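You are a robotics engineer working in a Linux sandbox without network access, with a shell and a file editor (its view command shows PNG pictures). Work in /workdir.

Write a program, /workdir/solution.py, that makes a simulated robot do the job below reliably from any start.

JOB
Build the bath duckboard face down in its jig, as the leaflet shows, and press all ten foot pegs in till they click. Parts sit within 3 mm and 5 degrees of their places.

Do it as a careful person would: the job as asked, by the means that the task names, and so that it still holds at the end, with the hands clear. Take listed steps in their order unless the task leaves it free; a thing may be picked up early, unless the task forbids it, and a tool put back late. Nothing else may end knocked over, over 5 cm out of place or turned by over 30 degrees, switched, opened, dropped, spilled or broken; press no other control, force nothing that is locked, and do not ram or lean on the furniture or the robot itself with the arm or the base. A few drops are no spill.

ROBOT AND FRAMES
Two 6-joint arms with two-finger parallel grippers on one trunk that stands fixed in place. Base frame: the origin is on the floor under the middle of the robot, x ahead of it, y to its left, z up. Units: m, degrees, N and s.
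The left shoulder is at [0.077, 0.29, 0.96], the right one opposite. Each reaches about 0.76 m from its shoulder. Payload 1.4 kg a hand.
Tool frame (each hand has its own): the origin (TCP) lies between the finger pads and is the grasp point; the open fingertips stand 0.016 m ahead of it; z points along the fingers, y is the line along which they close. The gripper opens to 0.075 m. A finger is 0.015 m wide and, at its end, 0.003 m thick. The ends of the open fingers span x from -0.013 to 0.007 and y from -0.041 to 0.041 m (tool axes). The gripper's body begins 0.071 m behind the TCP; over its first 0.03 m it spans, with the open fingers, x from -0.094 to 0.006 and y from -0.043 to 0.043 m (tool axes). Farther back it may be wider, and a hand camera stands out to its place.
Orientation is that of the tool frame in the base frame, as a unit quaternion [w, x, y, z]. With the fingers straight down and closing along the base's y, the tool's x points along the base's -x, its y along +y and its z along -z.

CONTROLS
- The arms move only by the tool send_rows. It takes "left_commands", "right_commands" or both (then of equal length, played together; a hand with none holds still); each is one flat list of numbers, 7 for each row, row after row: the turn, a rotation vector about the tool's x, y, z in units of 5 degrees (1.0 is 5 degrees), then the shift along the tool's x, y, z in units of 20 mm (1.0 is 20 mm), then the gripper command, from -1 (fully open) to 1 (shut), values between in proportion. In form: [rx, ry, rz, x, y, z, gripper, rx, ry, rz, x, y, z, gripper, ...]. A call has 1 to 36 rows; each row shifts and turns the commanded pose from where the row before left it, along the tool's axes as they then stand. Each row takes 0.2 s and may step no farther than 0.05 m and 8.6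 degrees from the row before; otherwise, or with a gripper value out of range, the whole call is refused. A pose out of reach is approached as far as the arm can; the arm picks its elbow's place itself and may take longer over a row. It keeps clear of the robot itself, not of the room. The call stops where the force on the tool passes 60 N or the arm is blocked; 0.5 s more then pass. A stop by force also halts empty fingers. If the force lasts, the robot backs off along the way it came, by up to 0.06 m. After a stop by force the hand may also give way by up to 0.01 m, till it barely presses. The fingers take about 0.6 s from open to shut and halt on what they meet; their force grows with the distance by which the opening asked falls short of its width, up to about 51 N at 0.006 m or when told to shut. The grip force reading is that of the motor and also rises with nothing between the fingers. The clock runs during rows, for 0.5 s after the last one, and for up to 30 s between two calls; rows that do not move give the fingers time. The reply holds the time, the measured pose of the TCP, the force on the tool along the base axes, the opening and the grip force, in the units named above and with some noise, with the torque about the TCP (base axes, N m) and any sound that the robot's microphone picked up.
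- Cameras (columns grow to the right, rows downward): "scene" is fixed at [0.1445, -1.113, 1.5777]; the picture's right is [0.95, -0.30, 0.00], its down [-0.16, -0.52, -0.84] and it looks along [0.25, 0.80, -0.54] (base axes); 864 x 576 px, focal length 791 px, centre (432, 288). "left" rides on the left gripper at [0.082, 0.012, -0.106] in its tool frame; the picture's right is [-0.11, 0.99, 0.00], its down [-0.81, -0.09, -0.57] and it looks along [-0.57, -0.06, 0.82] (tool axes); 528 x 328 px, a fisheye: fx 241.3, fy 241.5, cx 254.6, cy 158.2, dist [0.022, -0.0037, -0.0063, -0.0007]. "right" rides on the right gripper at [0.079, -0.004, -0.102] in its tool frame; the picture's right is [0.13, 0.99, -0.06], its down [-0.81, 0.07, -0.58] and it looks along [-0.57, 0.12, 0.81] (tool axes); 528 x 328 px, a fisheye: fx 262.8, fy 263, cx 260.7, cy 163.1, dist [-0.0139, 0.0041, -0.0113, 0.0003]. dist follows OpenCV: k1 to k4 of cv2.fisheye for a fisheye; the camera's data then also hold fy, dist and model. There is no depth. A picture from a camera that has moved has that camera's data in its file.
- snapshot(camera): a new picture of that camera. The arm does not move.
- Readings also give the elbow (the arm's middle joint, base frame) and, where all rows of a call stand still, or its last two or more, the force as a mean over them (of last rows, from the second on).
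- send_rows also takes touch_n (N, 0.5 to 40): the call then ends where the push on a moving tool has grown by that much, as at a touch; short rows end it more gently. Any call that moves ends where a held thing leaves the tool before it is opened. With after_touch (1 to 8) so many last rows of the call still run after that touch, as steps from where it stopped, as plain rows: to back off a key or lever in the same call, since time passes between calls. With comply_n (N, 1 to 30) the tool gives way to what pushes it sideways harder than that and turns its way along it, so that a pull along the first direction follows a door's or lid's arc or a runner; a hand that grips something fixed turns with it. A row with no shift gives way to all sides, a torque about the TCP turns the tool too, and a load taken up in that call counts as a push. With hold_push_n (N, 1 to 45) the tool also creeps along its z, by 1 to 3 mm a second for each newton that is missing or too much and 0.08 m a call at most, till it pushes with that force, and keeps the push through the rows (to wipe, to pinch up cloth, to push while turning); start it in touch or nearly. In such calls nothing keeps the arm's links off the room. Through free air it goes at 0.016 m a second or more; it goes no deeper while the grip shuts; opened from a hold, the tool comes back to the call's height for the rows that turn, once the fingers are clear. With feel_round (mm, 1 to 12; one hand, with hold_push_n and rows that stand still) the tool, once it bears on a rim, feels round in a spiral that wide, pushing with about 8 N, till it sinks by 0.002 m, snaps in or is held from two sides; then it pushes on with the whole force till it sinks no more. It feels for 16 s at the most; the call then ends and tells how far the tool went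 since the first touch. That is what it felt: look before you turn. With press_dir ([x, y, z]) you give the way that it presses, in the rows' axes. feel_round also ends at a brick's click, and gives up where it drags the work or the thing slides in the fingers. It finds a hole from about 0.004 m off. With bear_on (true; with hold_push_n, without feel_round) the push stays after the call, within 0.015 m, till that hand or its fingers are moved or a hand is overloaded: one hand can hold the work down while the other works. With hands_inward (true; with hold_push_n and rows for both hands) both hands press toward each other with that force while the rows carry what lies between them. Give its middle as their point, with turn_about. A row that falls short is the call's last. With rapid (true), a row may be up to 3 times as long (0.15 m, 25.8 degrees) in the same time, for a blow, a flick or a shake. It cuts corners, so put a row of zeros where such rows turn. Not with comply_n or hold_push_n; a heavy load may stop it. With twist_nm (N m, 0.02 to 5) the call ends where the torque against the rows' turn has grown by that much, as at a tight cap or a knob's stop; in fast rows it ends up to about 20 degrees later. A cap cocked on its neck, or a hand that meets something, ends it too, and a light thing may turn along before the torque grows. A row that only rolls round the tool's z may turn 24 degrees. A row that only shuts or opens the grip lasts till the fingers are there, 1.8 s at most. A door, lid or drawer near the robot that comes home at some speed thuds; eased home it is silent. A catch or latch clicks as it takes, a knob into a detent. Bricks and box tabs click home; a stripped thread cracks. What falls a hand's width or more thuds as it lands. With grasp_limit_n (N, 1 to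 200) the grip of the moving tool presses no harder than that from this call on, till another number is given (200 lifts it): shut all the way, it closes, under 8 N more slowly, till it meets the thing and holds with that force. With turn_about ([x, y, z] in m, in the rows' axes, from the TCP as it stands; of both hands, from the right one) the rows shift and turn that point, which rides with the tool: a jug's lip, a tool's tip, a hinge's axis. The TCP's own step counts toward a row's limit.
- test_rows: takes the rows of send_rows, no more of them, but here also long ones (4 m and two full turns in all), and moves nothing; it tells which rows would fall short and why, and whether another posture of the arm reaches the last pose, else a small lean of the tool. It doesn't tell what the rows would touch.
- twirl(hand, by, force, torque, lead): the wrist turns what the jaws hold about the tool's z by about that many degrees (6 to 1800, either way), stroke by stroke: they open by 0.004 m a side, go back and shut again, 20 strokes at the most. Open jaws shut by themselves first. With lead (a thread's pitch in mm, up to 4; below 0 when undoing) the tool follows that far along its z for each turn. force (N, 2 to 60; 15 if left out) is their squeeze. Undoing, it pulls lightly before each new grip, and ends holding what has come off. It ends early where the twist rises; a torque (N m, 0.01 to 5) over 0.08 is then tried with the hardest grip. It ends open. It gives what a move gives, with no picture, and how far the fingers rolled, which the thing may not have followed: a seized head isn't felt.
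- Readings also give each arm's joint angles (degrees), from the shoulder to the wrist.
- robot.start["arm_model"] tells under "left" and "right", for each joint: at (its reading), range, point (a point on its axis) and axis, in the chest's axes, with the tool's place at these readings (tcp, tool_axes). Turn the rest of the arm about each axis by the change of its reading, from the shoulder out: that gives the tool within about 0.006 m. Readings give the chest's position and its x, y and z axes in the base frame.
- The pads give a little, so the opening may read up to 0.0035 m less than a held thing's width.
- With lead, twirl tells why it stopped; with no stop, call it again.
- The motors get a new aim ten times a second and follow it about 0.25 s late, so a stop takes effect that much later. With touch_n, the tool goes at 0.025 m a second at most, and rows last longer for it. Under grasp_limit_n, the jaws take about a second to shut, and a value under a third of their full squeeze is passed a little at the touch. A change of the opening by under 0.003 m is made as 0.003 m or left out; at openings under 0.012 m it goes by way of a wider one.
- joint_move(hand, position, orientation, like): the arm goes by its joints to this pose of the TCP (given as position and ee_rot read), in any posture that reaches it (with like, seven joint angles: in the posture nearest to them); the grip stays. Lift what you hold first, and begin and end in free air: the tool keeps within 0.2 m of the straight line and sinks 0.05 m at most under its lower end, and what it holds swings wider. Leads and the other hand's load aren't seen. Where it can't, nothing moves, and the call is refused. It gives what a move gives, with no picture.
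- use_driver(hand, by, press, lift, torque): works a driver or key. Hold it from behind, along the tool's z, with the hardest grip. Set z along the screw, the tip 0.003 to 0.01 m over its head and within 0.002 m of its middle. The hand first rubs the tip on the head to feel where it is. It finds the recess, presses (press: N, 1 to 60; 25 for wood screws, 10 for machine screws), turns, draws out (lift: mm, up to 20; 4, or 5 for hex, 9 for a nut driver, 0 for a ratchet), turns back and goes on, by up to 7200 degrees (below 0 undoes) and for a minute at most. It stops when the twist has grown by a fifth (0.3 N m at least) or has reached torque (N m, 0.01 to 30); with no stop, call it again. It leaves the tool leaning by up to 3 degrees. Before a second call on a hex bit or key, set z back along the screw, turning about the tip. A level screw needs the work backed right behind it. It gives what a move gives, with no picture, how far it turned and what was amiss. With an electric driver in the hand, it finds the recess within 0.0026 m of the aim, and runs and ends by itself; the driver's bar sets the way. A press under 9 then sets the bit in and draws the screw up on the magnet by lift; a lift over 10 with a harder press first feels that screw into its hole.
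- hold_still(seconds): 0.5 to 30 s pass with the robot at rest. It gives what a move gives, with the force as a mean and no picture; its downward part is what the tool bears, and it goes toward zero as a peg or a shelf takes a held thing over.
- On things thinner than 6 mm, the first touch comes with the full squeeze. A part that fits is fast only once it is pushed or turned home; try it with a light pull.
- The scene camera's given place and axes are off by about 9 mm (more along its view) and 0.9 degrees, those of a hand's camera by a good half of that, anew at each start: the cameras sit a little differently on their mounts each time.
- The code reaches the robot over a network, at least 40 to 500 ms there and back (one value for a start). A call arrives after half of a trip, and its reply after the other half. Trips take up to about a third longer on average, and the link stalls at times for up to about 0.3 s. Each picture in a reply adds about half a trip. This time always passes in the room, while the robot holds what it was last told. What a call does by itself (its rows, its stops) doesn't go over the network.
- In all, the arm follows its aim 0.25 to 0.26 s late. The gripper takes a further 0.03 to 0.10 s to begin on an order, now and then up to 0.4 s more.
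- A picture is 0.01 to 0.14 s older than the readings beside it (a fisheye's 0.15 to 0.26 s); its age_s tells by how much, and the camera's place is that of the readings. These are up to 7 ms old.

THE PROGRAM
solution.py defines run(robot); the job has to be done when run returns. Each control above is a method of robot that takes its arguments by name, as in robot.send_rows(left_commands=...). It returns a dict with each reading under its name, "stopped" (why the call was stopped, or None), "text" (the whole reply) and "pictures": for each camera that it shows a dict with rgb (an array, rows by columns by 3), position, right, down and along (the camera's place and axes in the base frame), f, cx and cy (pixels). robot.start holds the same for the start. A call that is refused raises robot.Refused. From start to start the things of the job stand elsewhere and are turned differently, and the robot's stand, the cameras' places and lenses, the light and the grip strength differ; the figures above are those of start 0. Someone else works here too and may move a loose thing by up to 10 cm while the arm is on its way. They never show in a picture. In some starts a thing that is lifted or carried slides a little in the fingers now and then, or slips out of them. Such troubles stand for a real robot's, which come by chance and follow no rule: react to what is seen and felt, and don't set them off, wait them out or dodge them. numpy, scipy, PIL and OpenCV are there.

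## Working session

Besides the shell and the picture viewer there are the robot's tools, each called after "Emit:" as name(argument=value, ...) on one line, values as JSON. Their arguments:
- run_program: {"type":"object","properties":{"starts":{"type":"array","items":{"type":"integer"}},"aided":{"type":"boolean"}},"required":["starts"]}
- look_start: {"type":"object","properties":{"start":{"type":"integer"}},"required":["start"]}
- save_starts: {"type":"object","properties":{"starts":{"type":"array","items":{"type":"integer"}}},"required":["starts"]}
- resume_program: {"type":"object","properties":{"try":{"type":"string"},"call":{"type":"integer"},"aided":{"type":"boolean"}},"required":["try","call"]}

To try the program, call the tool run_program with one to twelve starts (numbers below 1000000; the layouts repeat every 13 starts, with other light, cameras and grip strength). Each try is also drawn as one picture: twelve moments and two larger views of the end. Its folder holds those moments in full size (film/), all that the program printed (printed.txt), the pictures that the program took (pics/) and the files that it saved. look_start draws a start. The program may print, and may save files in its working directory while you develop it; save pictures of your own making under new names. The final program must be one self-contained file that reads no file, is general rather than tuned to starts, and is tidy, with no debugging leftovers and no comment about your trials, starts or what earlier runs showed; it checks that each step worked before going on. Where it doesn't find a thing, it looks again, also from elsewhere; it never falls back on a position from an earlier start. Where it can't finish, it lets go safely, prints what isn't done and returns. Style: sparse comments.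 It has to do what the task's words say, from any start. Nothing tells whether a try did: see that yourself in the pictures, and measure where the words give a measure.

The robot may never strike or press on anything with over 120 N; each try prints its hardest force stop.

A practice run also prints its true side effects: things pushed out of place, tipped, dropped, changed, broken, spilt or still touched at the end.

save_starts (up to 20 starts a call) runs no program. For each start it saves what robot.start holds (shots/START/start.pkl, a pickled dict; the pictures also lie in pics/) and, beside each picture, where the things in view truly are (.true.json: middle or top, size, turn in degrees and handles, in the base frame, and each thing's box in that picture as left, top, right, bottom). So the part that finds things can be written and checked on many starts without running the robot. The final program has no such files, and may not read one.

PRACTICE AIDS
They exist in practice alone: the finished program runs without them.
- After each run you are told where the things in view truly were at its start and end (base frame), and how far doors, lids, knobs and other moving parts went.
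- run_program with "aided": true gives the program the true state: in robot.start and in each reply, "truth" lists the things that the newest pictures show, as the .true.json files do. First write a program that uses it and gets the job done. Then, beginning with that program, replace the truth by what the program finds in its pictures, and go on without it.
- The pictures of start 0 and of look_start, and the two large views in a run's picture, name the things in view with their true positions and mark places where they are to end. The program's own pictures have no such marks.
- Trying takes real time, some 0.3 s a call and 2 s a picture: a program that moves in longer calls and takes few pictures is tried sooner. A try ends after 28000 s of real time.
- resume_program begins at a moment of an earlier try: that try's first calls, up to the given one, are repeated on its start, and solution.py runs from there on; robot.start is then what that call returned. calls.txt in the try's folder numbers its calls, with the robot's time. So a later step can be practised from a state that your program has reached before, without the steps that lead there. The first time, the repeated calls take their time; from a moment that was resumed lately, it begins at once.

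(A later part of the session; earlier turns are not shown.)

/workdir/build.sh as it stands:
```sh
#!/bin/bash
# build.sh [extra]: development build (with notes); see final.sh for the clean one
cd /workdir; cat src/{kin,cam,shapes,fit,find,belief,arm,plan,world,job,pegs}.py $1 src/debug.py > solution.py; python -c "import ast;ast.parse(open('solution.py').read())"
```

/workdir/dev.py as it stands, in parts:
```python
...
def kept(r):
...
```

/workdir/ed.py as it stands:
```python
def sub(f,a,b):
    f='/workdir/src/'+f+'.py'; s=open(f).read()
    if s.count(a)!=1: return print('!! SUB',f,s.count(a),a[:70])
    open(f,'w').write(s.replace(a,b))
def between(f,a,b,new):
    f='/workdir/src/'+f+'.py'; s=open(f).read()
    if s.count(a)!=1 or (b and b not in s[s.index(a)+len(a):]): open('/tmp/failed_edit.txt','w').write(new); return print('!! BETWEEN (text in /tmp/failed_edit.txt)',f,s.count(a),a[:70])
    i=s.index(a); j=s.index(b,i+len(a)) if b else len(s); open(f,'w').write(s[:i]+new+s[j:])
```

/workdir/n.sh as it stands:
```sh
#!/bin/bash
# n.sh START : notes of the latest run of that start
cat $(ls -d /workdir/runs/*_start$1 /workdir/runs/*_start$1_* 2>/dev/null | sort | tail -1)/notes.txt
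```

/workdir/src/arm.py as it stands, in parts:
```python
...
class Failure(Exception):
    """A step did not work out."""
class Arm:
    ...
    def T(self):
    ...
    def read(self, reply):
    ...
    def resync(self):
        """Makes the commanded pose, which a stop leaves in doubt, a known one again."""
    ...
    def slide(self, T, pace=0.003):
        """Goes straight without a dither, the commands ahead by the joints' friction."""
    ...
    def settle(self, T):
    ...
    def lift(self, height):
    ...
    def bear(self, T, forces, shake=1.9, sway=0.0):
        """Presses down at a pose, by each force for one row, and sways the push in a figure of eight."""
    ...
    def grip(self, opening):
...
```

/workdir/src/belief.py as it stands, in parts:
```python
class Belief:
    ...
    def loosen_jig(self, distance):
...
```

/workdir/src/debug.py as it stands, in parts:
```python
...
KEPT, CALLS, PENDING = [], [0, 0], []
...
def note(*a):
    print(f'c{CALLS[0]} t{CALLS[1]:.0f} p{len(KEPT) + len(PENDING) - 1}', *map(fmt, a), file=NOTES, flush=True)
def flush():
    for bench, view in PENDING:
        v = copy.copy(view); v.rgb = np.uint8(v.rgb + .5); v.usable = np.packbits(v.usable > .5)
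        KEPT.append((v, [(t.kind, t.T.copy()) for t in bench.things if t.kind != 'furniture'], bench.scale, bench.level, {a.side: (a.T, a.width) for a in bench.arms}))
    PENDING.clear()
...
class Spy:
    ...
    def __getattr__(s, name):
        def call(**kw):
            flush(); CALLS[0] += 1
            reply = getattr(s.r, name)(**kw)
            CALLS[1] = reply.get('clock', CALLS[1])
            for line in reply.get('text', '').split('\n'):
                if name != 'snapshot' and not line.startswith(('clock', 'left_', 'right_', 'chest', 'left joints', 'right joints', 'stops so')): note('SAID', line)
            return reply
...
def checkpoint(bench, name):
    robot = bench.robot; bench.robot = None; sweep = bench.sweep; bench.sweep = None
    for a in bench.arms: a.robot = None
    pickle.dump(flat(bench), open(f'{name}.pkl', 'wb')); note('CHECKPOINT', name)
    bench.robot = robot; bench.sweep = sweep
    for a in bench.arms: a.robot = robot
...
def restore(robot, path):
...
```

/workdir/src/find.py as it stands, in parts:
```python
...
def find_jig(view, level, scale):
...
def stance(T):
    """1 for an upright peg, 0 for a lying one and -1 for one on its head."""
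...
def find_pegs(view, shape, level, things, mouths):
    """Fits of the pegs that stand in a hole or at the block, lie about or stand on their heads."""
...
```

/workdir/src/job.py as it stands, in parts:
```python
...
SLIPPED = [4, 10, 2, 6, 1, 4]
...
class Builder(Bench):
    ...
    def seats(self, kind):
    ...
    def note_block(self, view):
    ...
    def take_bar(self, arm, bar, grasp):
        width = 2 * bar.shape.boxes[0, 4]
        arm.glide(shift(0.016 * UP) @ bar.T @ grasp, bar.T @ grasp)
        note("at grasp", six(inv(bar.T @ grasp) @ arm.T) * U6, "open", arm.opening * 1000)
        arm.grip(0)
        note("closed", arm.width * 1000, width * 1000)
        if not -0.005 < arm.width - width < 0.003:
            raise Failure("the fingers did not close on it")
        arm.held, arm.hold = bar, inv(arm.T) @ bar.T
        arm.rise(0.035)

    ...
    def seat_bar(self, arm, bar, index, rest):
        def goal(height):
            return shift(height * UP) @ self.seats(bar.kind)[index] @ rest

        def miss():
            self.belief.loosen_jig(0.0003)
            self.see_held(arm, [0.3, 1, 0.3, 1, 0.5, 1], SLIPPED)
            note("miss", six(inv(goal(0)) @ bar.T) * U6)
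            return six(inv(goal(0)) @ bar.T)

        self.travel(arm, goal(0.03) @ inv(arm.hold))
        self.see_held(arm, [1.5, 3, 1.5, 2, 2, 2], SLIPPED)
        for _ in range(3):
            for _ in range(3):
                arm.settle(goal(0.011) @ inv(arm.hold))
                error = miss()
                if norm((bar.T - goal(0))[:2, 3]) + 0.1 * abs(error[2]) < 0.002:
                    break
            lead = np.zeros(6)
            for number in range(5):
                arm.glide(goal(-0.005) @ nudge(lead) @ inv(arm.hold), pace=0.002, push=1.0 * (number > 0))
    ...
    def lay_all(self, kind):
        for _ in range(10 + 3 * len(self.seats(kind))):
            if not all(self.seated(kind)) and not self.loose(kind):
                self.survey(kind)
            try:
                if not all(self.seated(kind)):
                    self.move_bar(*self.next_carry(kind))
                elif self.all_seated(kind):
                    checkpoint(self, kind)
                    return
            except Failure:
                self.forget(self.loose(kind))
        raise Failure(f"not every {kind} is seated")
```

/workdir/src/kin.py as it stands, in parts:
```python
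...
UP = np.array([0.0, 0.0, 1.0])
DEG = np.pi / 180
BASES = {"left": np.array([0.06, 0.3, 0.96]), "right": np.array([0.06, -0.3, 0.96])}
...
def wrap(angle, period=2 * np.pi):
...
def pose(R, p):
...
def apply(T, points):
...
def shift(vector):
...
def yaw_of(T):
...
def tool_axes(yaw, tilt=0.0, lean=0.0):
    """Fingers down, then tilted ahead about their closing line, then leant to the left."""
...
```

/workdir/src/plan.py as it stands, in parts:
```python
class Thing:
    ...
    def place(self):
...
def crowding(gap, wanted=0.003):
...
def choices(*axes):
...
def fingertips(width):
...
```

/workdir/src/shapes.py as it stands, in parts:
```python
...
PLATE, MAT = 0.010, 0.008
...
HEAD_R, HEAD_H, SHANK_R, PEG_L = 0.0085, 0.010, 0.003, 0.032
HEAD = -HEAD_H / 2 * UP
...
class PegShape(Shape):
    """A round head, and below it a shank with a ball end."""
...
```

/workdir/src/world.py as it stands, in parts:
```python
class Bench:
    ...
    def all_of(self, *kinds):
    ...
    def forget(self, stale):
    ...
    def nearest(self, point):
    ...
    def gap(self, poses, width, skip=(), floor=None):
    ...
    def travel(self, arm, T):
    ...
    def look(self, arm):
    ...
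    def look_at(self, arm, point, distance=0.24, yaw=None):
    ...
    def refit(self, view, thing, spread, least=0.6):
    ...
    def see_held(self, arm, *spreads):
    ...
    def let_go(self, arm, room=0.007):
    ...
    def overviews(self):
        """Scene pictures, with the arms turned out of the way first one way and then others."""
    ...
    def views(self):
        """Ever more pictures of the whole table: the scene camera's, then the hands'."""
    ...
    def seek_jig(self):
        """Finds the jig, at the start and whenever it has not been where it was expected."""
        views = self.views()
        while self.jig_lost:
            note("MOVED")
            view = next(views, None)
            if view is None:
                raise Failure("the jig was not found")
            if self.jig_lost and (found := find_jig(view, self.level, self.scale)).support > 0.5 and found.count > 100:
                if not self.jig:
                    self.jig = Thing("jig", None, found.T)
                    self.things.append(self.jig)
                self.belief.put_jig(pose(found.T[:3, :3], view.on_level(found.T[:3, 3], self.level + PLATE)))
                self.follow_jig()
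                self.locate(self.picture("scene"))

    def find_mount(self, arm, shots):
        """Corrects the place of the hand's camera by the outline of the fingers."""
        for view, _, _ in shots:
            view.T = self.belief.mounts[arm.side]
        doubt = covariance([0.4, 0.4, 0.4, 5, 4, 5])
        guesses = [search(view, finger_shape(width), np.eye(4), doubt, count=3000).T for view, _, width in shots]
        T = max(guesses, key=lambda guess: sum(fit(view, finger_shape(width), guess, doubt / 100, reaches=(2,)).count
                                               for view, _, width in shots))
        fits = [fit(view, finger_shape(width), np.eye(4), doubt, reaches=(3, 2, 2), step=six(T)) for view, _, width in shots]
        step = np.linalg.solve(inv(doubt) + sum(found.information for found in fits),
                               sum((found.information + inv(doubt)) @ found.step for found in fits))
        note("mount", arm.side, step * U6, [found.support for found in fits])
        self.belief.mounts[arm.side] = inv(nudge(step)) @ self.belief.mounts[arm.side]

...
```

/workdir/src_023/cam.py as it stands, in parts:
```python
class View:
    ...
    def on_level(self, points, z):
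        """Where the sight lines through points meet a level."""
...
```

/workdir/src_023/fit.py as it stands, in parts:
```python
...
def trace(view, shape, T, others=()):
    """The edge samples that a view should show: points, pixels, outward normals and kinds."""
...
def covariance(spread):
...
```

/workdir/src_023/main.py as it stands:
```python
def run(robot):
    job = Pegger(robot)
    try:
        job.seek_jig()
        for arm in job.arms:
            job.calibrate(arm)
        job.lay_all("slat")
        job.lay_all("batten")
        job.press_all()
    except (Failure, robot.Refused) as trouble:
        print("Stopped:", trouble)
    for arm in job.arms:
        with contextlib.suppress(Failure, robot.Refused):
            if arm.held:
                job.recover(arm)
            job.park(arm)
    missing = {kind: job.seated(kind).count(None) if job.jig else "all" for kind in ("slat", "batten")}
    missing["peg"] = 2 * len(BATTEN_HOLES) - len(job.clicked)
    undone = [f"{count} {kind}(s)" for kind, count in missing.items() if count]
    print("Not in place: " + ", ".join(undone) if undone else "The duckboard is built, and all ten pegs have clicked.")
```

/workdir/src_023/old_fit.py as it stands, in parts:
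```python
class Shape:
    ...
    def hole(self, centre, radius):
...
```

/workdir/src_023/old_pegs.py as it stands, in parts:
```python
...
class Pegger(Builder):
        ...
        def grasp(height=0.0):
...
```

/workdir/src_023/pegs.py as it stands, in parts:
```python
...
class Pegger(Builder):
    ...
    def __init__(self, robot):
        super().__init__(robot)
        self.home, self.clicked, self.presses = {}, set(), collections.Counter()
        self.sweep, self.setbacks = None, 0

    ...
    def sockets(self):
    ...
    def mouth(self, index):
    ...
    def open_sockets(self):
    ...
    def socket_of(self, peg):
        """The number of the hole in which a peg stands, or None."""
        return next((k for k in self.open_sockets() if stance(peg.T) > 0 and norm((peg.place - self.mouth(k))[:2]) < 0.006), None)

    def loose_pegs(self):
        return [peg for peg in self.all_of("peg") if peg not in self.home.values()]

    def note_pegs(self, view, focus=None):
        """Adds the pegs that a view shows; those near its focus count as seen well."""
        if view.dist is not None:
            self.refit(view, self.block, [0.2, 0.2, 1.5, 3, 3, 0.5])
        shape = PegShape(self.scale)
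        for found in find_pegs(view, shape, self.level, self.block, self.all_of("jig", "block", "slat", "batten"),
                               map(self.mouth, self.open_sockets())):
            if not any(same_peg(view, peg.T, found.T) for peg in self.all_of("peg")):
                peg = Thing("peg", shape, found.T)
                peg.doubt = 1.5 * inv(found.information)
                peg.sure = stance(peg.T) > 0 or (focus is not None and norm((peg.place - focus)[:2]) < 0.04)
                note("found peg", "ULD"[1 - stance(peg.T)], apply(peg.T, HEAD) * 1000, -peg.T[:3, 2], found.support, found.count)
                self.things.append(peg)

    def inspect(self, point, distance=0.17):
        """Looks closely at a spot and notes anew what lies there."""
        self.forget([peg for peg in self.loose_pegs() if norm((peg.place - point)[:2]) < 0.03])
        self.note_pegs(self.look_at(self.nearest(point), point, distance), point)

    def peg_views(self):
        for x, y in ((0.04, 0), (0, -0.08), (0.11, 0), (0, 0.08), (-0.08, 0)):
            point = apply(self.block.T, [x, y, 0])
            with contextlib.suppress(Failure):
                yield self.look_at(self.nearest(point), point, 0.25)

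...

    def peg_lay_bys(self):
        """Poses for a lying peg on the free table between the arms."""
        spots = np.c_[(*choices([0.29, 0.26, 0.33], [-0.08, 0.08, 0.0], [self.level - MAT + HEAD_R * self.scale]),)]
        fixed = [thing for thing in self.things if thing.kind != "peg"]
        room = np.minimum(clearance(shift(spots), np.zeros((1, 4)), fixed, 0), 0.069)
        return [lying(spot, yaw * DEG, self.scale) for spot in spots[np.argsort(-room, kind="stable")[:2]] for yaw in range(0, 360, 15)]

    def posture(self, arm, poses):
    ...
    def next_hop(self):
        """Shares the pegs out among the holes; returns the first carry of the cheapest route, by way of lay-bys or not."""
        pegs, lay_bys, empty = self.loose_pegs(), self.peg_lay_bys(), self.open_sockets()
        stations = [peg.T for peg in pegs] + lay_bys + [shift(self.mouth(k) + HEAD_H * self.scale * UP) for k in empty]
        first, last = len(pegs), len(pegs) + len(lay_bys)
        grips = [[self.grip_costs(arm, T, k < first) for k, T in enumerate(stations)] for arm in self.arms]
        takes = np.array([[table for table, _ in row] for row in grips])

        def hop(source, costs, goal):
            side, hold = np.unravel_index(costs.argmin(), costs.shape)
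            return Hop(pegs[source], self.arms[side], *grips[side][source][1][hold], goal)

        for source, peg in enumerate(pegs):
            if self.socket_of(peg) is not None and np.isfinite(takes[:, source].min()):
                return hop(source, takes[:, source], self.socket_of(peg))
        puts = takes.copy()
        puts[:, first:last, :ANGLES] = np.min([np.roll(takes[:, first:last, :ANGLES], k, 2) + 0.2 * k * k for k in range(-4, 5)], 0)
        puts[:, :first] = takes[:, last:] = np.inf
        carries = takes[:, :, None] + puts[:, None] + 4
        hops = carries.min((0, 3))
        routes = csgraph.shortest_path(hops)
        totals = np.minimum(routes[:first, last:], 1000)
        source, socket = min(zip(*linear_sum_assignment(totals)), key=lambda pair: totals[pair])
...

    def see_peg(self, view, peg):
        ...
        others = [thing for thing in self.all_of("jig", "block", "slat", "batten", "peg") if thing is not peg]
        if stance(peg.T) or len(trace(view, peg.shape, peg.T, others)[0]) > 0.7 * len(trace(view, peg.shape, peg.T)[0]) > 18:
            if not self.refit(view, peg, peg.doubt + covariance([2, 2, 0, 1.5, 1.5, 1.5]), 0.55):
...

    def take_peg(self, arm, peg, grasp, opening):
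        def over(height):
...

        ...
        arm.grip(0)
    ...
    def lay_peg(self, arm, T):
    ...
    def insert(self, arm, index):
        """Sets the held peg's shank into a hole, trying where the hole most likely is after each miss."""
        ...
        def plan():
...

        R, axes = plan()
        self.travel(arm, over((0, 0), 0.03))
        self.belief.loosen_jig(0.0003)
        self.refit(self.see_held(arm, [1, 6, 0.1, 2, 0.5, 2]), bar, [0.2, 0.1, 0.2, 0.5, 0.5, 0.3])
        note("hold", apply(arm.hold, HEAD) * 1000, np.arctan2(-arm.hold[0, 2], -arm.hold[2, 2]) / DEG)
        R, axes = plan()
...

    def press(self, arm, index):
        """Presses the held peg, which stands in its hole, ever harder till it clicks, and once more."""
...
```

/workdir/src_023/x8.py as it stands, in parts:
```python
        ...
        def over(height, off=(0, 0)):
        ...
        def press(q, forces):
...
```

```bash
cd /workdir && for s in 0 1 2 3 4 5 7 8 9 10 11 12; do echo "$s: $(grep -E ' (FAILED|CHECKPOINT (slat|batten))' runs/023_start$s/notes.txt | cut -d' ' -f1,4-16 | sed 's/FAILED//; s/stopped in row//; s/CHECKPOINT/CP/; s/the peg did not click.*/noclick/' | cut -c1-48 | head -14 | tr '\n' ';')"; done; for s in 0 2 3 8 9 11 12; do echo $s $(python sm.py 023 $s | grep -o 'snap[0-9N]*' | sed 's/snap//' | tr '\n' ' '); done
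```

```text
0: c143 CP slat;c184 CP batten;
1: c131 CP slat;c164 CP batten;c451  noclick;c513  noclick;
2: c171 CP slat;c213 CP batten;
3: c88  it does not lie in its seat 37.70;c136  it does not lie in its seat 37.70;c155  it does not lie in its seat 37.70;c165   7 (left hand): the held thing left the to;c189  it does not lie in its seat 37.70;c193 CP slat;c230 CP batten;c474  the peg is not where it was 32.50;
4: c241  the fingers did not close on it 0.00;c298  the fingers did not close on it 0.00;
5: c120 CP slat;c152 CP batten;c328  noclick;c351  noclick;c414  noclick;c438  noclick;c479  noclick;c506  noclick;c539  noclick;c564  noclick;c627   5 (left hand): the arm was blocked; the c;c656  noclick;c685  noclick;c714  noclick;
7: c45  it is not where it was 39.00;c51  it is not where it was 38.00;c57  it is not where it was 38.00;c63  it is not where it was 38.00;c69  it is not where it was 38.00;c75  it is not where it was 38.00;c81  it is not where it was 38.00;c87  it is not where it was 38.00;c93  it is not where it was 38.00;c99  it is not where it was 38.00;c105  it is not where it was 38.00;c111  it is not where it was 38.00;c117  it is not where it was 38.00;c123  it is not where it was 38.00;
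8: c122 CP slat;c158 CP batten;c249  noclick;c285  noclick;c338  noclick;c450  the fingers did not close on the peg 0.00;c499  the peg is not where it was 32.30;c520  the fingers did not close on the peg 0.00;c531  the fingers did not close on the peg 0.00;c541  the peg is not where it was 31.90;c550  the fingers did not close on the peg 0.00;c559  the fingers did not close on the peg 0.00;c568  the fingers did not close on the peg 0.00;c575  the peg is not where it was 46.00;
9: c137 CP slat;c187 CP batten;c423  the fingers did not close on the peg 0.00;
10: c119 CP slat;c121  it is not where it was 40.90;c157 CP batten;c397  noclick;
11: c123 CP slat;c167 CP batten;c393  the fingers did not close on the peg 0.00;c402  the fingers did not close on the peg 0.00;c411  the fingers did not close on the peg 0.00;c420  the fingers did not close on the peg 0.00;c429   8 (right hand): the arm was blocked; the ;c441  the fingers did not close on the peg 0.00;c452  the fingers did not close on the peg 0.00;c465  the fingers did not close on the peg 0.00;c474   8 (right hand): the arm was blocked; the ;c484  the fingers did not close on the peg 0.00;c490   36 (right hand): the arm was blocked; the;c502  the fingers did not close on the peg 0.00;
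12: c60  it is not where it was 48.90;c175 CP slat;c184   13 (left hand): the held thing left the t;c216   8 (right hand): the held thing left the t;c264 CP batten;c469  noclick;c492  noclick;
0 20 20 20 16 20 20 20 20 16 20
2 20 32 24 28 16 24 20 16 20 16
3 28 24 28 28 32 24 28 36 36 32
8 20 24 N N 24 N 20 44 32 36
9 20 20 16 20 16 40 16 20 20 20
11 28 24 16 20 20 20 16 16 20
12 20 20 24 20 12 16 N N 16 24 16 20
```

```bash
cd /workdir && cat > e1.py <<'E'
from ed import *
between('pegs','        if view.dist is not None:\n            self.refit(view, self.block','            if not any(same_peg','''        if not any(self.refit(view, block, [0.2, 0.2, 1.5, 3, 3, 0.5]) or len(trace(view, block.shape, block.T)[0]) < 40
                   for block in self.all_of("block")):
            self.note_block(view)
        shape, mouths = PegShape(self.scale), map(self.mouth, self.open_sockets())
        for found in find_pegs(view, shape, self.level, self.all_of("jig", "block", "slat", "batten"), mouths):
''')
sub('pegs','peg.sure = stance(peg.T) > 0 or (focus is not None and norm((peg.place - focus)[:2]) < 0.04)',
 'peg.sure = (stance(peg.T) > 0 and found.count >= 24) or norm((peg.place - focus)[:2]) < 0.04')
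sub('pegs','def note_pegs(self, view, focus=None):','def note_pegs(self, view, focus=np.inf):')
between('pegs','    def peg_views(self):','    def peg_lay_bys','''    def views_of(self, kind):
        for x, y in ((0.04, 0), (0, -0.08), (0.11, 0), (0, 0.08), (-0.08, 0)):
            for point in [apply(thing.T, [x, y, 0]) for thing in self.all_of(kind)]:
                with contextlib.suppress(Failure):
                    yield self.look_at(self.nearest(point), point, 0.25 if kind == "block" else 0.2)

    def survey_pegs(self):
        """Makes sure of the pegs that are known; while there is none, looks ever farther afield."""
        while not self.loose_pegs() or not all(peg.sure for peg in self.loose_pegs()):
            if self.loose_pegs():
                self.inspect(apply(next(peg for peg in self.loose_pegs() if not peg.sure).T, 2 * HEAD))
                continue
            self.sweep = self.sweep or itertools.chain(self.views_of("block"), self.overviews(), self.views_of("jig"),
                                                       self.views(), self.views_of("block"), self.views())
            if not (view := next(self.sweep, None)):
                return
            self.note_pegs(view)

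''')
sub('pegs','''        arm.grip(0)
        note("closed", arm.width * 1000)
        if arm.width < 0.002:''','''        if norm((arm.T - over(0))[:3, 3]) > 0.012:
            raise Failure("the hand did not get to the peg")
        arm.grip(0)
        note("closed", arm.width * 1000)
        if arm.width < 0.002:''')
sub('pegs','''        puts[:, :first] = takes[:, last:] = np.inf
''','''        puts[:, :first] = takes[:, last:] = np.inf
        puts[:, last:] += [[30 * self.presses[k]] for k in empty]
        takes[:, :first] += [[4 * sum(norm(peg.place - spot) < 0.03 for spot in self.snags) ** 2] for peg in pegs]
''')
sub('pegs','self.sweep, self.setbacks = None, 0','self.sweep, self.setbacks, self.snags = None, 0, []')
between('pegs','    def press(self, arm, index):',None,'''    def press(self, arm, peg, index, start, forces):
        """Presses a peg that stands in its hole ever harder till it clicks, and once more."""
        top, before, heard = self.mouth(index) + HEAD_H * self.scale * UP, arm.clicks, 0

        def sunk():
            return shift(np.clip((arm.T - start)[2, 3] - 0.001, min(top[2] - peg.place[2], 0), 0) * UP) @ start

        self.presses[index] += 1
        for force in forces:
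            arm.bear(sunk(), [force - 2] + [force] * (3 if heard else 9), sway=0 if heard else min(force / 6, 4))
            heard += arm.clicks > before
            note("push", force, (apply(arm.T @ inv(start), peg.place) - top) * 1000, arm.reply[arm.side + "_force"], heard)
            if heard > 1:
                break
        arm.bear(sunk(), force * np.array([0.55, 0.3, 0.1, 0.03]), 0)
        note("eased", (apply(arm.T @ inv(start), peg.place) - top) * 1000)

    def press_held(self, arm, index):
        peg, before = arm.held, arm.clicks
        peg.T = arm.T @ arm.hold
        self.press(arm, peg, index, arm.T, range(12, 33, 4))
        if arm.clicks == before:
            self.see_held(arm, [2, 10, 0.1, 3, 0.5, 5])
            note("left standing", (peg.place - self.mouth(index)) * 1000, peg.T[:3, 2])
            if self.socket_of(peg) is None:
                raise Failure("the peg is not in its hole")
        peg.T, arm.held = shift(self.mouth(index) + (HEAD_H + 0.004) * UP), None
        arm.grip(0.03)
        arm.lift(0.025)

    def press_on_top(self, peg, index):
        """Presses on a peg's head with the edge of the shut fingers' ends, which bears more than a grip does."""
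        yaw, tilt = choices(np.arange(0, 360, 10) * DEG, np.r_[-25:-9:5, 10:46:5] * DEG)
        edges = pose(tool_axes(yaw, tilt), np.zeros(3)) @ shift(-np.where(tilt[:, None] > 0, *fingertips(0)[[2, 0]]))
        poses = shift(peg.place) @ edges
        costs = [self.posture(arm, poses) + (tilt / (25 * DEG)) ** 2 + crowding(self.gap(poses, 0, [peg]))
                 + self.presses[index] * np.random.random() for arm in self.arms]
        side, best = np.unravel_index(np.argmin(costs), np.shape(costs))
        arm, bar = self.arms[side], self.sockets()[index][0]
        note("TOP", index, arm.side, tilt[best] / DEG, np.min(costs))
        with self.listening(arm, peg, index):
            arm.opening = 0.03
            self.travel(arm, shift(0.025 * UP) @ poses[best])
            self.see_standing(self.look(arm), peg, index)
            note("seen", (peg.place - self.mouth(index)) * 1000)
            arm.opening = 0
            arm.settle(shift(peg.place + 0.009 * UP) @ edges[best])
            arm.slide(shift(peg.place - 0.003 * UP) @ edges[best])
            self.press(arm, peg, index, shift(peg.place) @ edges[best], range(16, 45, 4))
            arm.lift(0.025)

    @contextlib.contextmanager
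    def listening(self, arm, peg, goal):
        """Watches over one piece of work on a peg: notes its click, and clears up after a failure."""
        before, source = arm.clicks, peg.place.copy()
        try:
            yield
            self.setbacks = 0
        except Failure as trouble:
            note("FAILED", trouble, arm.width * 1000)
            self.setbacks += 1
            self.snags.append(source)
            peg.sure = False
            self.release_peg(arm, peg)
        finally:
            if isinstance(goal, int) and (arm.clicks > before or self.presses[goal] > 6):
                self.home[goal], peg.T, self.sweep = peg, shift(self.mouth(goal) + HEAD_H * self.scale * UP), None
                self.clicked += arm.clicks > before
                checkpoint(self, f"peg{len(self.home)}")

    def release_peg(self, arm, peg):
        """Lays down a peg that is still held, unless it stands in its hole, and draws the hand back."""
        if arm.held:
            peg.T = arm.T @ arm.hold
            if arm.width > 0.002 and self.socket_of(peg) is None:
                with contextlib.suppress(Failure):
                    arm.lift(0.03)
                    return self.lay_peg(arm, max(self.peg_lay_bys(), key=lambda T: T[0, 2] - norm(T[:3, 3] - BASES[arm.side])))
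        self.let_go(arm, 0.012 * bool(arm.held or arm.opening))

    def move_peg(self, peg, arm, grasp, opening, goal):
        note("HOP", "ULD"[1 - stance(peg.T)], peg.place * 1000, arm.side, "tilt", -np.arcsin(grasp[2, 0]) / DEG, "lean", np.arcsin(grasp[2, 1]) / DEG, "open", opening * 1000, goal if isinstance(goal, int) else "lay-by")
        standing = self.socket_of(peg) is not None
        with self.listening(arm, peg, goal):
            self.take_peg(arm, peg, grasp, opening)
            if not standing:
                arm.lift(0.036)
                if not isinstance(goal, int):
                    return self.lay_peg(arm, goal)
                self.insert(arm, goal)
            self.press_held(arm, goal)

    def press_all(self):
        for view in self.views_of("block"):
            self.note_pegs(view)
            if len(self.all_of("peg")) >= len(self.sockets()):
                break
        for _ in range(70):
            self.seek_jig()
            with contextlib.suppress(Failure):
                if self.open_sockets():
                    self.survey_pegs()
                if not self.open_sockets() or not self.loose_pegs():
                    return
                stiff = [peg for peg in self.loose_pegs() if self.presses[self.socket_of(peg)] % 3]
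                if stiff:
                    self.press_on_top(stiff[0], self.socket_of(stiff[0]))
                else:
                    self.move_peg(*self.next_hop())
''')
sub('pegs','self.home, self.clicked, self.presses = {}, set(), collections.Counter()','self.home, self.clicked, self.presses = {}, 0, collections.Counter()')
sub('main','len(job.clicked)','job.clicked')
sub('pegs','''    def take_peg(self, arm, peg, grasp, opening):''','''    def see_standing(self, view, peg, index):
        """Finds how far a peg sticks out of its hole."""
        self.refit(view, self.sockets()[index][0], [0.2, 0.1, 0.2, 0.5, 0.5, 0.3])
        peg.T = shift(self.mouth(index) + (HEAD_H + 0.005) * UP)
        if not self.refit(view, peg, [2, 2, 0.1, 0.7, 0.7, 5], 0.55):
            raise Failure("the peg is not in its hole")

    def take_peg(self, arm, peg, grasp, opening):''')
sub('pegs','''        if stance(peg.T) or len(trace''','''        if self.socket_of(peg) is not None:
            self.see_standing(view, peg, self.socket_of(peg))
        elif stance(peg.T) or len(trace''')
sub('pegs','''        arm, bar = self.arms[side], self.sockets()[index][0]
''','''        arm = self.arms[side]
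''')
E
python e1.py; python - <<'E'
from dev import *
for t in (20,-20):
    R=tool_axes(0,t*DEG); print(t, (fingertips(0)@R.T)[:,2], R[:,2])
E
```

```text
20 [-0.0133 -0.0133 -0.0174 -0.0174] [ 0.342   0.     -0.9397]
-20 [-0.0167 -0.0167 -0.0126 -0.0126] [-0.342   0.     -0.9397]
```

```bash
cd /workdir && cat > e1.py <<'E'
from ed import *
between('pegs','    def press_held(self, arm, index):','    def press_on_top','''    def press_held(self, arm, index):
        peg, arm.held, before = arm.held, None, arm.clicks
        peg.T = arm.T @ arm.hold
        self.press(arm, peg, index, arm.T, range(12, 33, 4))
        peg.T = arm.T @ arm.hold
        if arm.clicks == before and self.refit(self.look(arm), peg, [2, 10, 0.1, 3, 0.5, 5], 0.7) and self.socket_of(peg) is None:
            arm.held, arm.hold = peg, inv(arm.T) @ peg.T
            raise Failure("the peg is not in its hole")
        peg.T = shift(self.mouth(index) + (HEAD_H + 0.004) * UP)
        arm.grip(0.03)
        arm.lift(0.025)

''')
between('pegs','    def release_peg(self, arm, peg):','    def move_peg','''    def release_peg(self, arm, peg):
        """Lays down a peg that is still held, or else just draws the hand back."""
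        if arm.held:
            peg.T = arm.T @ arm.hold
        if arm.held and arm.width > 0.002:
            with contextlib.suppress(Failure):
                arm.lift(0.03)
                return self.lay_peg(arm, max(self.peg_lay_bys(), key=lambda T: T[0, 2] - norm(T[:3, 3] - BASES[arm.side])))
        self.let_go(arm, 0.012 * (arm.width > 0.002))

''')
between('pegs','        return next((k for k in self.open_sockets() if stance','    def loose_pegs','''        return next((k for k in self.open_sockets() if stance(peg.T) > 0 and norm((peg.place - self.mouth(k))[:2]) < 0.007
                     and apply(peg.T, self.tip)[2] < self.mouth(k)[2] - 0.003), None)

''')
sub('pegs','''        self.forget([peg for peg in self.loose_pegs() if norm((peg.place - point)[:2]) < 0.03])
''','''        point = np.minimum(point, [1, 1, self.level + 0.03])
        self.forget([peg for peg in self.loose_pegs() if norm((peg.place - point)[:2]) < 0.03])
''')
sub('pegs','''        R, axes = plan()
        self.travel(arm, over((0, 0), 0.03))
        self.belief.loosen_jig(0.0003)
        self.refit(self.see_held(arm, [1, 6, 0.1, 2, 0.5, 2]), bar, [0.2, 0.1, 0.2, 0.5, 0.5, 0.3])
''','''        for _ in self.till_jig_shows():
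            R, axes = plan()
            self.travel(arm, over((0, 0), 0.03))
            self.refit(self.see_held(arm, [1, 6, 0.1, 2, 0.5, 2]), bar, [0.2, 0.1, 0.2, 0.5, 0.5, 0.3])
''')
sub('job','''        self.travel(arm, goal(0.03) @ inv(arm.hold))
        self.see_held(arm, [1.5, 3, 1.5, 2, 2, 2], SLIPPED)
''','''        for _ in self.till_jig_shows():
            self.travel(arm, goal(0.03) @ inv(arm.hold))
            self.see_held(arm, [1.5, 3, 1.5, 2, 2, 2], SLIPPED)
''')
sub('job','''        for _ in range(10 + 3 * len(self.seats(kind))):
''','''        for _ in range(10 + 3 * len(self.seats(kind))):
            self.seek_jig()
''')
sub('world','''    def find_mount(self''','''    def till_jig_shows(self):
        """Has a move to the jig and a look at it repeated if the jig was no longer there."""
        self.belief.loosen_jig(0.0003)
        yield
        if self.jig_lost:
            self.seek_jig()
            yield

    def find_mount(self''')
E
python e1.py; cat > t30.py <<'E'
from dev import *
import time
for s in (2,3,8,12,5):
    K=kept(f'023_start{s}'); n=0
    for i in range(len(K)):
        v,th,sc,lv=K[i][:4]
        if v.dist is not None: continue
        J=[T for k,T in th if k=='jig'][0]
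        inside=sum(k in('slat','batten') and norm((T-J)[:2,3])<0.1 for k,T in th)
        if not inside: continue
        f=find_jig(v,lv,sc); print(s,i,inside,round(f.support,2),f.count,np.round((v.on_level(f.T[:3,3],lv+PLATE)-J[:3,3])*1000),round(wrap(yaw_of(f.T)-yaw_of(J),np.pi)/DEG,1)); n+=1
        if n>4: break
E
python t30.py
```

```text
3 35 2 0.85 314 [ 0. -0. -0.] -0.0
3 56 3 0.78 291 [ 0.  0. -0.] -0.0
3 62 4 0.76 281 [ 0.  0. -0.] -0.1
3 64 4 0.76 282 [ 0. -0. -0.] -0.0
12 46 4 0.66 230 [-0. -1.  0.] -0.0
12 47 4 0.75 110 [-0.  3.  0.] 1.1
12 57 6 0.53 185 [4. 5. 0.] 0.4
12 67 6 0.57 200 [-0. -1.  0.] -0.1
12 135 7 0.51 179 [4. 6. 0.] 0.4
5 128 7 0.42 153 [2. 6. 1.] 0.3
5 131 7 0.49 181 [1. 5. 1.] -0.0
5 151 7 0.5 182 [ 0. -1.  1.] -0.0
5 152 7 0.5 183 [ 0. -1.  1.] -0.1
```

```bash
cd /workdir && cat > e1.py <<'E'
from ed import *
sub('world','.support > 0.5 and found.count > 100:','.support > 0.38 and found.count > 100:')
sub('debug','''            CALLS[1] = reply.get('clock', CALLS[1])
''','''            CALLS[1] = reply.get('clock', CALLS[1]); TRUTH[:] = reply.get('truth') or []
''')
sub('debug','''def flush():''','''TRUTH = []
def true(name, point):
    near = [np.array(t['centre']) for t in TRUTH if name in t['name']]
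    return min(near, key=lambda c: norm(c - point)) * 1000 if near else ''
def flush():''')
sub('pegs','arm.reply[arm.side + "_force"], heard)','arm.reply[arm.side + "_force"], true("peg", top), heard)')
E
python e1.py; cat > src/x16.py <<'E'


def run(robot):
    start = robot.start
    job = restore(robot, "/workdir/runs/023_start5/peg8.pkl")
    job.snags, job.clicked = [], 7
    for arm in job.arms:
        arm.read(start)
        arm.opening = arm.width
        arm.resync()
    job.home.pop(2)
    job.things = [t for t in job.things if t.kind != "peg" or t in job.home.values()]
    job.presses = collections.Counter({2: 1, 9: 1})
    for k in (9, 2):
        peg = Thing("peg", PegShape(job.scale), shift(job.mouth(k) + 0.014 * UP))
        peg.doubt = covariance([1, 1, 1, 1, 1, 1])
        job.things.append(peg)
    job.views_of = lambda kind: []
    job.press_all()
    print(job.clicked)
E
./build.sh src/x16.py; sed -n '712,716p' runs/023_start5/calls.txt | cut -c1-100
```

```text
712 1933.7 s send_rows
713 1934.8 s send_rows
714 1936.4 s send_rows
715 1937.7 s send_rows
716 1939.1 s send_rows
```

Emit:
resume_program(try="023_start5", call=714, aided=true)

```text
start 5: the program ran to its end; ended at 1972 s after 16 calls; force stops 0; side effects: none; picture: runs/028_start5/film.png
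truly, at the start (base frame, m): duckboard jig middle [0.504, 0.227, 0.757], turned -66.0 degrees; cypress slat middle [0.444, 0.397, 0.749], turned -171.0 degrees; cypress slat middle [0.423, 0.451, 0.749], turned -166.0 degrees; cypress slat middle [0.416, 0.497, 0.749], turned 16.0 degrees; cypress slat middle [0.389, 0.568, 0.749], turned -165.0 degrees; cypress slat middle [0.395, 0.618, 0.749], turned -164.0 degrees; notched batten middle [0.324, 0.06, 0.744], turned -174.0 degrees; notched batten middle [0.531, -0.008, 0.751], turned 102.0 degrees; foot peg middle [0.439, -0.076, 0.761], turned -31.0 degrees; foot peg middle [0.452, -0.127, 0.761], turned -54.0 degrees; foot peg middle [0.459, -0.158, 0.761], turned -19.0 degrees; foot peg middle [0.498, -0.052, 0.762], turned 39.0 degrees; foot peg middle [0.509, -0.095, 0.762], turned -16.0 degrees; foot peg middle [0.525, -0.158, 0.761], turned 144.0 degrees; foot peg middle [0.646, -0.032, 0.751], turned -106.0 degrees; foot peg middle [0.651, -0.105, 0.751], turned 157.0 degrees
truly, at the end (base frame, m): duckboard jig middle [0.507, 0.228, 0.757], turned -66.0 degrees; cypress slat middle [0.579, 0.259, 0.759], turned 114.0 degrees; cypress slat middle [0.543, 0.243, 0.759], turned 114.0 degrees; cypress slat middle [0.507, 0.228, 0.759], turned -66.0 degrees; cypress slat middle [0.434, 0.196, 0.759], turned 114.0 degrees; cypress slat middle [0.471, 0.212, 0.759], turned 114.0 degrees; notched batten middle [0.532, 0.172, 0.77], turned -66.0 degrees; notched batten middle [0.482, 0.283, 0.77], turned 114.0 degrees; foot peg middle [0.446, 0.268, 0.773], turned -41.0 degrees; foot peg middle [0.482, 0.283, 0.774], turned -11.0 degrees; foot peg middle [0.459, 0.14, 0.773], turned 14.0 degrees; foot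 peg middle [0.519, 0.299, 0.773], turned 78.0 degrees; foot peg middle [0.41, 0.252, 0.773], turned 15.0 degrees; foot peg middle [0.495, 0.156, 0.774], turned 176.0 degrees; foot peg middle [0.568, 0.187, 0.773], turned -128.0 degrees; foot peg middle [0.532, 0.172, 0.779], turned -137.0 degrees
hnnw7hp6-python3-3.13.15/lib/python3.13/contextlib.py", line 148, in __exit__
    next(self.gen)
    ~~~~^^^^^^^^^^
  File "solution.py", line 1789, in listening
    checkpoint(self, f"peg{len(self.home)}")
    ~~~~~~~~~~^^^^^^^^^^^^^^^^^^^^^^^^^^^^^^
  File "solution.py", line 1887, in checkpoint
    pickle.dump(flat(bench), open(f'{name}.pkl', 'wb')); note('CHECKPOINT', name)
    ~~~~~~~~~~~^^^^^^^^^^^^^^^^^^^^^^^^^^^^^^^^^^^^^^^^
AttributeError: Can't get local object 'run.<locals>.<lambda>'
```

```bash
cd /workdir && ./n.sh 5 | grep -v "stops so" | cut -c1-160 | head -22; sed -i 's/    job.views_of = lambda kind: \[\]/    Pegger.views_of = lambda self, kind: []/' src/x16.py; ./build.sh src/x16.py
```

```text
c2 t1938 p-1 TOP 9 left 10.00 0.31
c4 t1944 p-1   jig left 0.81 51 [0.24 0.10 -0.17 -0.19 1.4 -0.38] 2.38
c4 t1944 p0   refit batten 0.87 20 [-0.01 -0.01 -0.08 0.08 -0.36 0.08]
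c4 t1944 p0   refit peg 0.61 22 [0.45 -0.41 -0.00 0.30 0.27 3.0]
c4 t1944 p0 seen [0.30 0.27 18.0]
c7 t1952 p0 push 16 [-5.3 0.15 0.41] [-1.4 -0.80 15.8] [518.0 299.0 773.0] 0
c8 t1955 p0 push 20 [-5.3 -1.3 -0.92] [-1.7 1.1 20.1] [518.0 299.0 773.0] 0
c9 t1957 p0 push 24 [-5.4 -1.6 -2.2] [-2.6 0.80 22.9] [518.0 299.0 773.0] 0
c10 t1960 p0 push 28 [-7.0 -1.2 -4.7] [2.4 -0.10 26.4] [518.0 299.0 773.0] 0
c11 t1962 p0 push 32 [-9.0 -0.95 -9.5] [0.40 0.10 29.0] [518.0 299.0 773.0] 0
c12 t1965 p0 push 36 [-9.5 -1.3 -11.6] [-5.8 -0.20 31.1] [518.0 299.0 773.0] 0
c13 t1968 p0 SAID heard: snap
c13 t1968 p0 push 40 [-9.1 -2.0 -17.1] [-6.2 -0.60 34.4] [519.0 299.0 773.0] 1
c14 t1969 p0 push 44 [-8.5 -1.9 -17.9] [8.5 0.20 38.7] [519.0 299.0 773.0] 2
c15 t1970 p0 eased [-2.8 -1.0 -0.71]
c16 t1972 p0 Traceback (most recent call last):
  File "solution.py", line 1916, in run
    try: inner(Spy(robot))
         ~~~~~^^^^^^^^^^^^
  File "solution.py", line 1848, in run
    job.press_all()
    ~~~~~~~~~~~~~^^
```

Emit:
resume_program(try="023_start5", call=714, aided=true)

```text
start 5: the program ran to its end; ended at 2325 s after 126 calls; force stops 0; side effects: none; picture: runs/029_start5/film.png
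truly, at the start (base frame, m): duckboard jig middle [0.504, 0.227, 0.757], turned -66.0 degrees; cypress slat middle [0.444, 0.397, 0.749], turned -171.0 degrees; cypress slat middle [0.423, 0.451, 0.749], turned -166.0 degrees; cypress slat middle [0.416, 0.497, 0.749], turned 16.0 degrees; cypress slat middle [0.389, 0.568, 0.749], turned -165.0 degrees; cypress slat middle [0.395, 0.618, 0.749], turned -164.0 degrees; notched batten middle [0.324, 0.06, 0.744], turned -174.0 degrees; notched batten middle [0.531, -0.008, 0.751], turned 102.0 degrees; foot peg middle [0.439, -0.076, 0.761], turned -31.0 degrees; foot peg middle [0.452, -0.127, 0.761], turned -54.0 degrees; foot peg middle [0.459, -0.158, 0.761], turned -19.0 degrees; foot peg middle [0.498, -0.052, 0.762], turned 39.0 degrees; foot peg middle [0.509, -0.095, 0.762], turned -16.0 degrees; foot peg middle [0.525, -0.158, 0.761], turned 144.0 degrees; foot peg middle [0.646, -0.032, 0.751], turned -106.0 degrees; foot peg middle [0.651, -0.105, 0.751], turned 157.0 degrees
truly, at the end (base frame, m): duckboard jig middle [0.507, 0.228, 0.757], turned -66.0 degrees; cypress slat middle [0.58, 0.259, 0.759], turned 114.0 degrees; cypress slat middle [0.544, 0.243, 0.759], turned 114.0 degrees; cypress slat middle [0.508, 0.228, 0.759], turned -66.0 degrees; cypress slat middle [0.435, 0.196, 0.759], turned 114.0 degrees; cypress slat middle [0.472, 0.212, 0.759], turned 114.0 degrees; notched batten middle [0.533, 0.172, 0.77], turned -66.0 degrees; notched batten middle [0.483, 0.284, 0.77], turned 114.0 degrees; foot peg middle [0.447, 0.268, 0.773], turned -41.0 degrees; foot peg middle [0.483, 0.284, 0.774], turned -11.0 degrees; foot peg middle [0.46, 0.14, 0.773], turned 14.0 degrees; foot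 peg middle [0.519, 0.299, 0.773], turned 78.0 degrees; foot peg middle [0.411, 0.252, 0.773], turned 15.0 degrees; foot peg middle [0.496, 0.156, 0.774], turned 176.0 degrees; foot peg middle [0.568, 0.187, 0.773], turned -128.0 degrees; foot peg middle [0.532, 0.171, 0.773], turned -137.0 degrees
10
```

```bash
cd /workdir && ./n.sh 5 | grep -v "stops so" | grep -v " jig "| cut -c1-140 | sed -n '16,110p'
```

```text
c16 t1972 p0 TOP 2 left 10.00 0.94
c18 t1977 p1   refit batten 0.96 43 [-0.02 0.00 -0.07 0.06 -0.14 -0.09]
c18 t1977 p1   refit peg 0.64 23 [0.23 -0.45 -0.00 0.32 -0.04 1.6]
c18 t1977 p1 seen [0.32 -0.04 16.6]
c21 t1985 p1 push 16 [-2.7 -2.5 0.51] [-2.0 -0.40 15.1] [531.0 171.0 779.0] 0
c22 t1988 p1 push 20 [-2.9 -3.7 -1.1] [-1.3 -0.60 20.4] [531.0 171.0 778.0] 0
c23 t1990 p1 push 24 [-3.9 -2.8 -2.8] [0.20 -1.4 23.2] [531.0 171.0 778.0] 0
c24 t1993 p1 push 28 [-5.3 -4.1 -4.3] [3.3 -0.60 26.4] [531.0 171.0 778.0] 0
c25 t1995 p1 push 32 [-6.6 -4.2 -7.9] [5.8 -1.4 29.8] [531.0 171.0 778.0] 0
c26 t1998 p1 push 36 [-7.1 -2.0 -11.2] [1.1 -1.8 32.1] [531.0 171.0 778.0] 0
c27 t2000 p1 SAID heard: snap
c27 t2000 p1 push 40 [-7.2 -1.4 -16.4] [4.0 -1.0 34.5] [531.0 172.0 773.0] 1
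c28 t2002 p1 push 44 [-8.3 -2.5 -17.4] [-3.3 2.5 36.5] [531.0 172.0 773.0] 2
c29 t2003 p1 eased [-1.3 -2.5 -0.89]
c30 t2005 p1 CHECKPOINT peg9
c32 t2012 p2   refit block 0.71 41 [0.02 0.01 0.28 0.16 -2.6 -0.03]
c32 t2012 p2 found peg L [709.2 -13.8 751.0] [-0.89 -0.44 0.10] 0.98 54
c32 t2012 p2 found peg L [763.0 326.1 752.6] [-0.03 -1.00 0.07] 0.78 43
c32 t2012 p2 found peg L [733.2 316.5 752.6] [-0.05 -1.00 0.05] 0.77 43
c35 t2024 p2   slack right 0.00 0 [0.00 0.00 0.00 0.00 0.00 0.00] 0.00
c35 t2024 p3   refit block 0.00 0 [0.00 0.00 0.00 0.00 0.00 0.00]
c35 t2024 p3 found peg L [714.8 -18.1 751.0] [-0.88 -0.46 0.08] 0.75 42
c39 t2042 p3   slack left 0.00 0 [0.00 0.00 0.00 0.00 0.00 0.00] 0.00
c39 t2042 p4   refit block 0.00 0 [0.00 0.00 0.00 0.00 0.00 0.00]
c39 t2042 p4 routes [28.2]
c39 t2042 p4 HOP L [719.2 -15.8 750.5] left tilt 48.45 lean 24.00 open 46.00 lay-by
c42 t2057 p4   slack left 0.00 0 [0.00 0.00 0.00 0.00 0.00 0.00] 0.00
c42 t2057 p5   refit peg 0.82 45 [-2.2 5.5 0.00 1.7 -0.03 -0.38]
c44 t2063 p5 at grasp [-0.46 -0.56 0.38 -4.5 1.3 1.3] dz 3.25
c45 t2065 p5 closed 0.00
c45 t2065 p5 FAILED the fingers did not close on the peg 0.00
c52 t2088 p5   slack right 0.00 0 [0.00 0.00 0.00 0.00 0.00 0.00] 0.00
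c52 t2088 p6   refit block 0.00 0 [0.00 0.00 0.00 0.00 0.00 0.00]
c52 t2088 p6 found peg L [719.0 -12.9 752.3] [-0.94 -0.33 -0.08] 0.86 48
c52 t2088 p6 routes [28.9]
c52 t2088 p6 HOP L [723.7 -11.3 752.7] left tilt 51.95 lean -16.00 open 20.00 lay-by
c56 t2110 p6   slack left 0.00 0 [0.00 0.00 0.00 0.00 0.00 0.00] 0.00
c56 t2110 p7   refit peg 0.73 41 [-0.20 3.3 -0.00 -1.5 -2.3 2.9]
c58 t2116 p7 at grasp [0.53 -0.71 0.03 -5.9 -3.2 0.24] dz 5.42
c59 t2118 p7 closed 0.00
c59 t2118 p7 FAILED the fingers did not close on the peg 0.00
c66 t2143 p7   slack right 0.00 0 [0.00 0.00 0.00 0.00 0.00 0.00] 0.00
c66 t2143 p8   refit block 1.00 20 [-0.01 -0.01 -0.22 -1.6 2.2 0.03]
c66 t2143 p8 found peg L [721.7 -36.8 751.2] [-0.98 0.18 -0.10] 0.89 50
c66 t2143 p8 found peg L [766.3 269.8 752.1] [-0.01 -1.00 0.03] 0.78 46
c71 t2165 p8   slack left 0.57 13 [-0.02 0.07 0.00 -2.0 5.7 -1.2] 1.35
c71 t2165 p9   refit block 0.00 0 [0.00 0.00 0.00 0.00 0.00 0.00]
c71 t2165 p9 routes [39.3]
c71 t2165 p9 HOP L [726.6 -37.6 751.7] right tilt 44.41 lean 24.00 open 20.00 lay-by
c75 t2187 p9   slack right 0.00 0 [0.00 0.00 0.00 0.00 0.00 0.00] 0.00
c75 t2187 p10   refit peg 0.84 47 [-1.2 -0.69 0.00 4.1 2.4 0.59]
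c77 t2193 p10 at grasp [-0.22 -0.09 0.16 0.60 0.78 1.6] dz -1.04
c78 t2194 p10 closed 4.70
c78 t2194 p10 hold [-0.39 0.00 25.1] 141.91
c79 t2197 p10 put 0.01 tilt 51.91 lean 0.00 q [51.7 35.1 135.8 -41.0 19.6 -11.8]
c82 t2208 p10 laid [0.91 1.3 -1.7] [290.8 80.9 745.3] [-0.26 -0.97 0.00]
c89 t2229 p11   refit block 1.00 26 [0.02 0.02 0.31 1.6 -1.6 0.07]
c89 t2229 p11 found peg L [290.4 79.8 750.3] [-0.26 -0.97 -0.00] 0.95 55
c89 t2229 p11 routes [6.3]
c89 t2229 p11 HOP L [291.7 84.7 750.3] left tilt -35.00 lean 0.00 open 32.00 0
c91 t2241 p11   slack left 0.84 32 [0.04 -0.03 0.14 1.1 1.0 -0.04] 0.09
c91 t2241 p12   refit peg 0.88 53 [-0.45 -0.48 0.00 -1.3 1.5 -0.05]
c93 t2247 p12 at grasp [-0.19 0.71 -0.29 0.33 0.41 1.2] dz -0.76
c94 t2249 p12 closed 13.40
c94 t2249 p12 hold [5.4 0.00 12.8] 54.61
c95 t2251 p12 put 0.00 tilt 54.61 lean 0.00 q [-12.4 40.9 110.0 -28.7 6.8 -0.83]
c98 t2260 p12   slack left 0.90 9 [-0.08 0.09 -0.07 0.36 0.12 -1.2] 0.43
c98 t2260 p13   refit peg 0.89 33 [0.34 1.1 0.00 1.0 0.06 -0.34]
c98 t2260 p13   refit batten 0.59 17 [-0.00 -0.04 0.10 0.06 -0.87 -0.40]
c98 t2260 p13 hold [5.2 0.09 13.7] 55.71
c98 t2260 p13 put 0.00 tilt 55.71 lean 0.00 q [-12.4 40.7 111.4 -31.0 6.7 -0.99]
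c100 t2264 p13   slack left 0.90 9 [-0.04 0.02 -0.05 0.46 0.05 -0.77] 0.16
c100 t2264 p14   refit peg 0.87 33 [0.08 -0.23 0.00 0.01 -0.03 -0.01]
c100 t2264 p14   refit batten 0.69 25 [-0.00 -0.05 0.00 0.21 -0.77 -0.79]
c100 t2264 p14 hold [5.2 0.06 13.8] 55.48
c101 t2266 p14 try [0.00 0.00] [1.0 0.00] above [-2.2 -0.84 6.7] landed [-1.6 -0.70 -8.2]
c102 t2268 p14 deeper [-3.5 -2.6 -11.2]
c103 t2270 p14 push 12 [-3.5 -3.2 -0.27] [1.6 0.90 7.8] [567.0 188.0 773.0] 0
c104 t2273 p14 push 16 [-2.9 -3.6 -4.4] [-3.9 0.60 14.7] [568.0 188.0 773.0] 0
c105 t2275 p14 push 20 [-2.5 -2.6 -6.4] [-2.2 -0.70 17.6] [568.0 188.0 773.0] 0
c106 t2278 p14 push 24 [-4.7 -3.3 -9.6] [-4.4 1.2 21.0] [568.0 188.0 773.0] 0
c107 t2280 p14 push 28 [-6.2 -2.6 -14.6] [-3.3 0.00 23.1] [568.0 188.0 773.0] 0
c108 t2283 p14 push 32 [-6.1 -3.0 -13.7] [-4.0 -0.60 22.9] [568.0 188.0 773.0] 0
c109 t2285 p14 eased [2.2 -1.6 1.8]
c110 t2285 p14   slack left 0.00 0 [0.00 0.00 0.00 0.00 0.00 0.00] 0.00
c110 t2285 p15   refit peg 0.82 9 [-0.46 4.3 0.00 -0.32 -0.08 1.1]
c112 t2288 p15 TOP 0 left 20.00 1.75
c114 t2296 p16   refit batten 0.91 20 [-0.01 0.01 -0.05 -0.02 1.1 0.18]
c114 t2296 p16   refit peg 0.67 24 [0.07 -0.07 0.00 0.36 0.52 0.79]
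c114 t2296 p16 seen [0.36 0.52 15.8]
c117 t2304 p16 push 16 [-6.2 1.7 -1.7] [-9.3 1.4 14.6] [568.0 187.0 773.0] 0
c118 t2306 p16 push 20 [-6.4 1.2 -3.1] [-1.1 0.50 21.2] [568.0 187.0 773.0] 0
c119 t2309 p16 push 24 [-8.8 1.3 -6.2] [-0.90 0.20 24.5] [568.0 187.0 773.0] 0
c120 t2311 p16 push 28 [-9.3 1.6 -7.9] [-1.7 -0.30 27.2] [568.0 187.0 773.0] 0
c121 t2314 p16 push 32 [-11.0 0.81 -13.6] [6.2 -2.4 31.5] [568.0 187.0 773.0] 0
```

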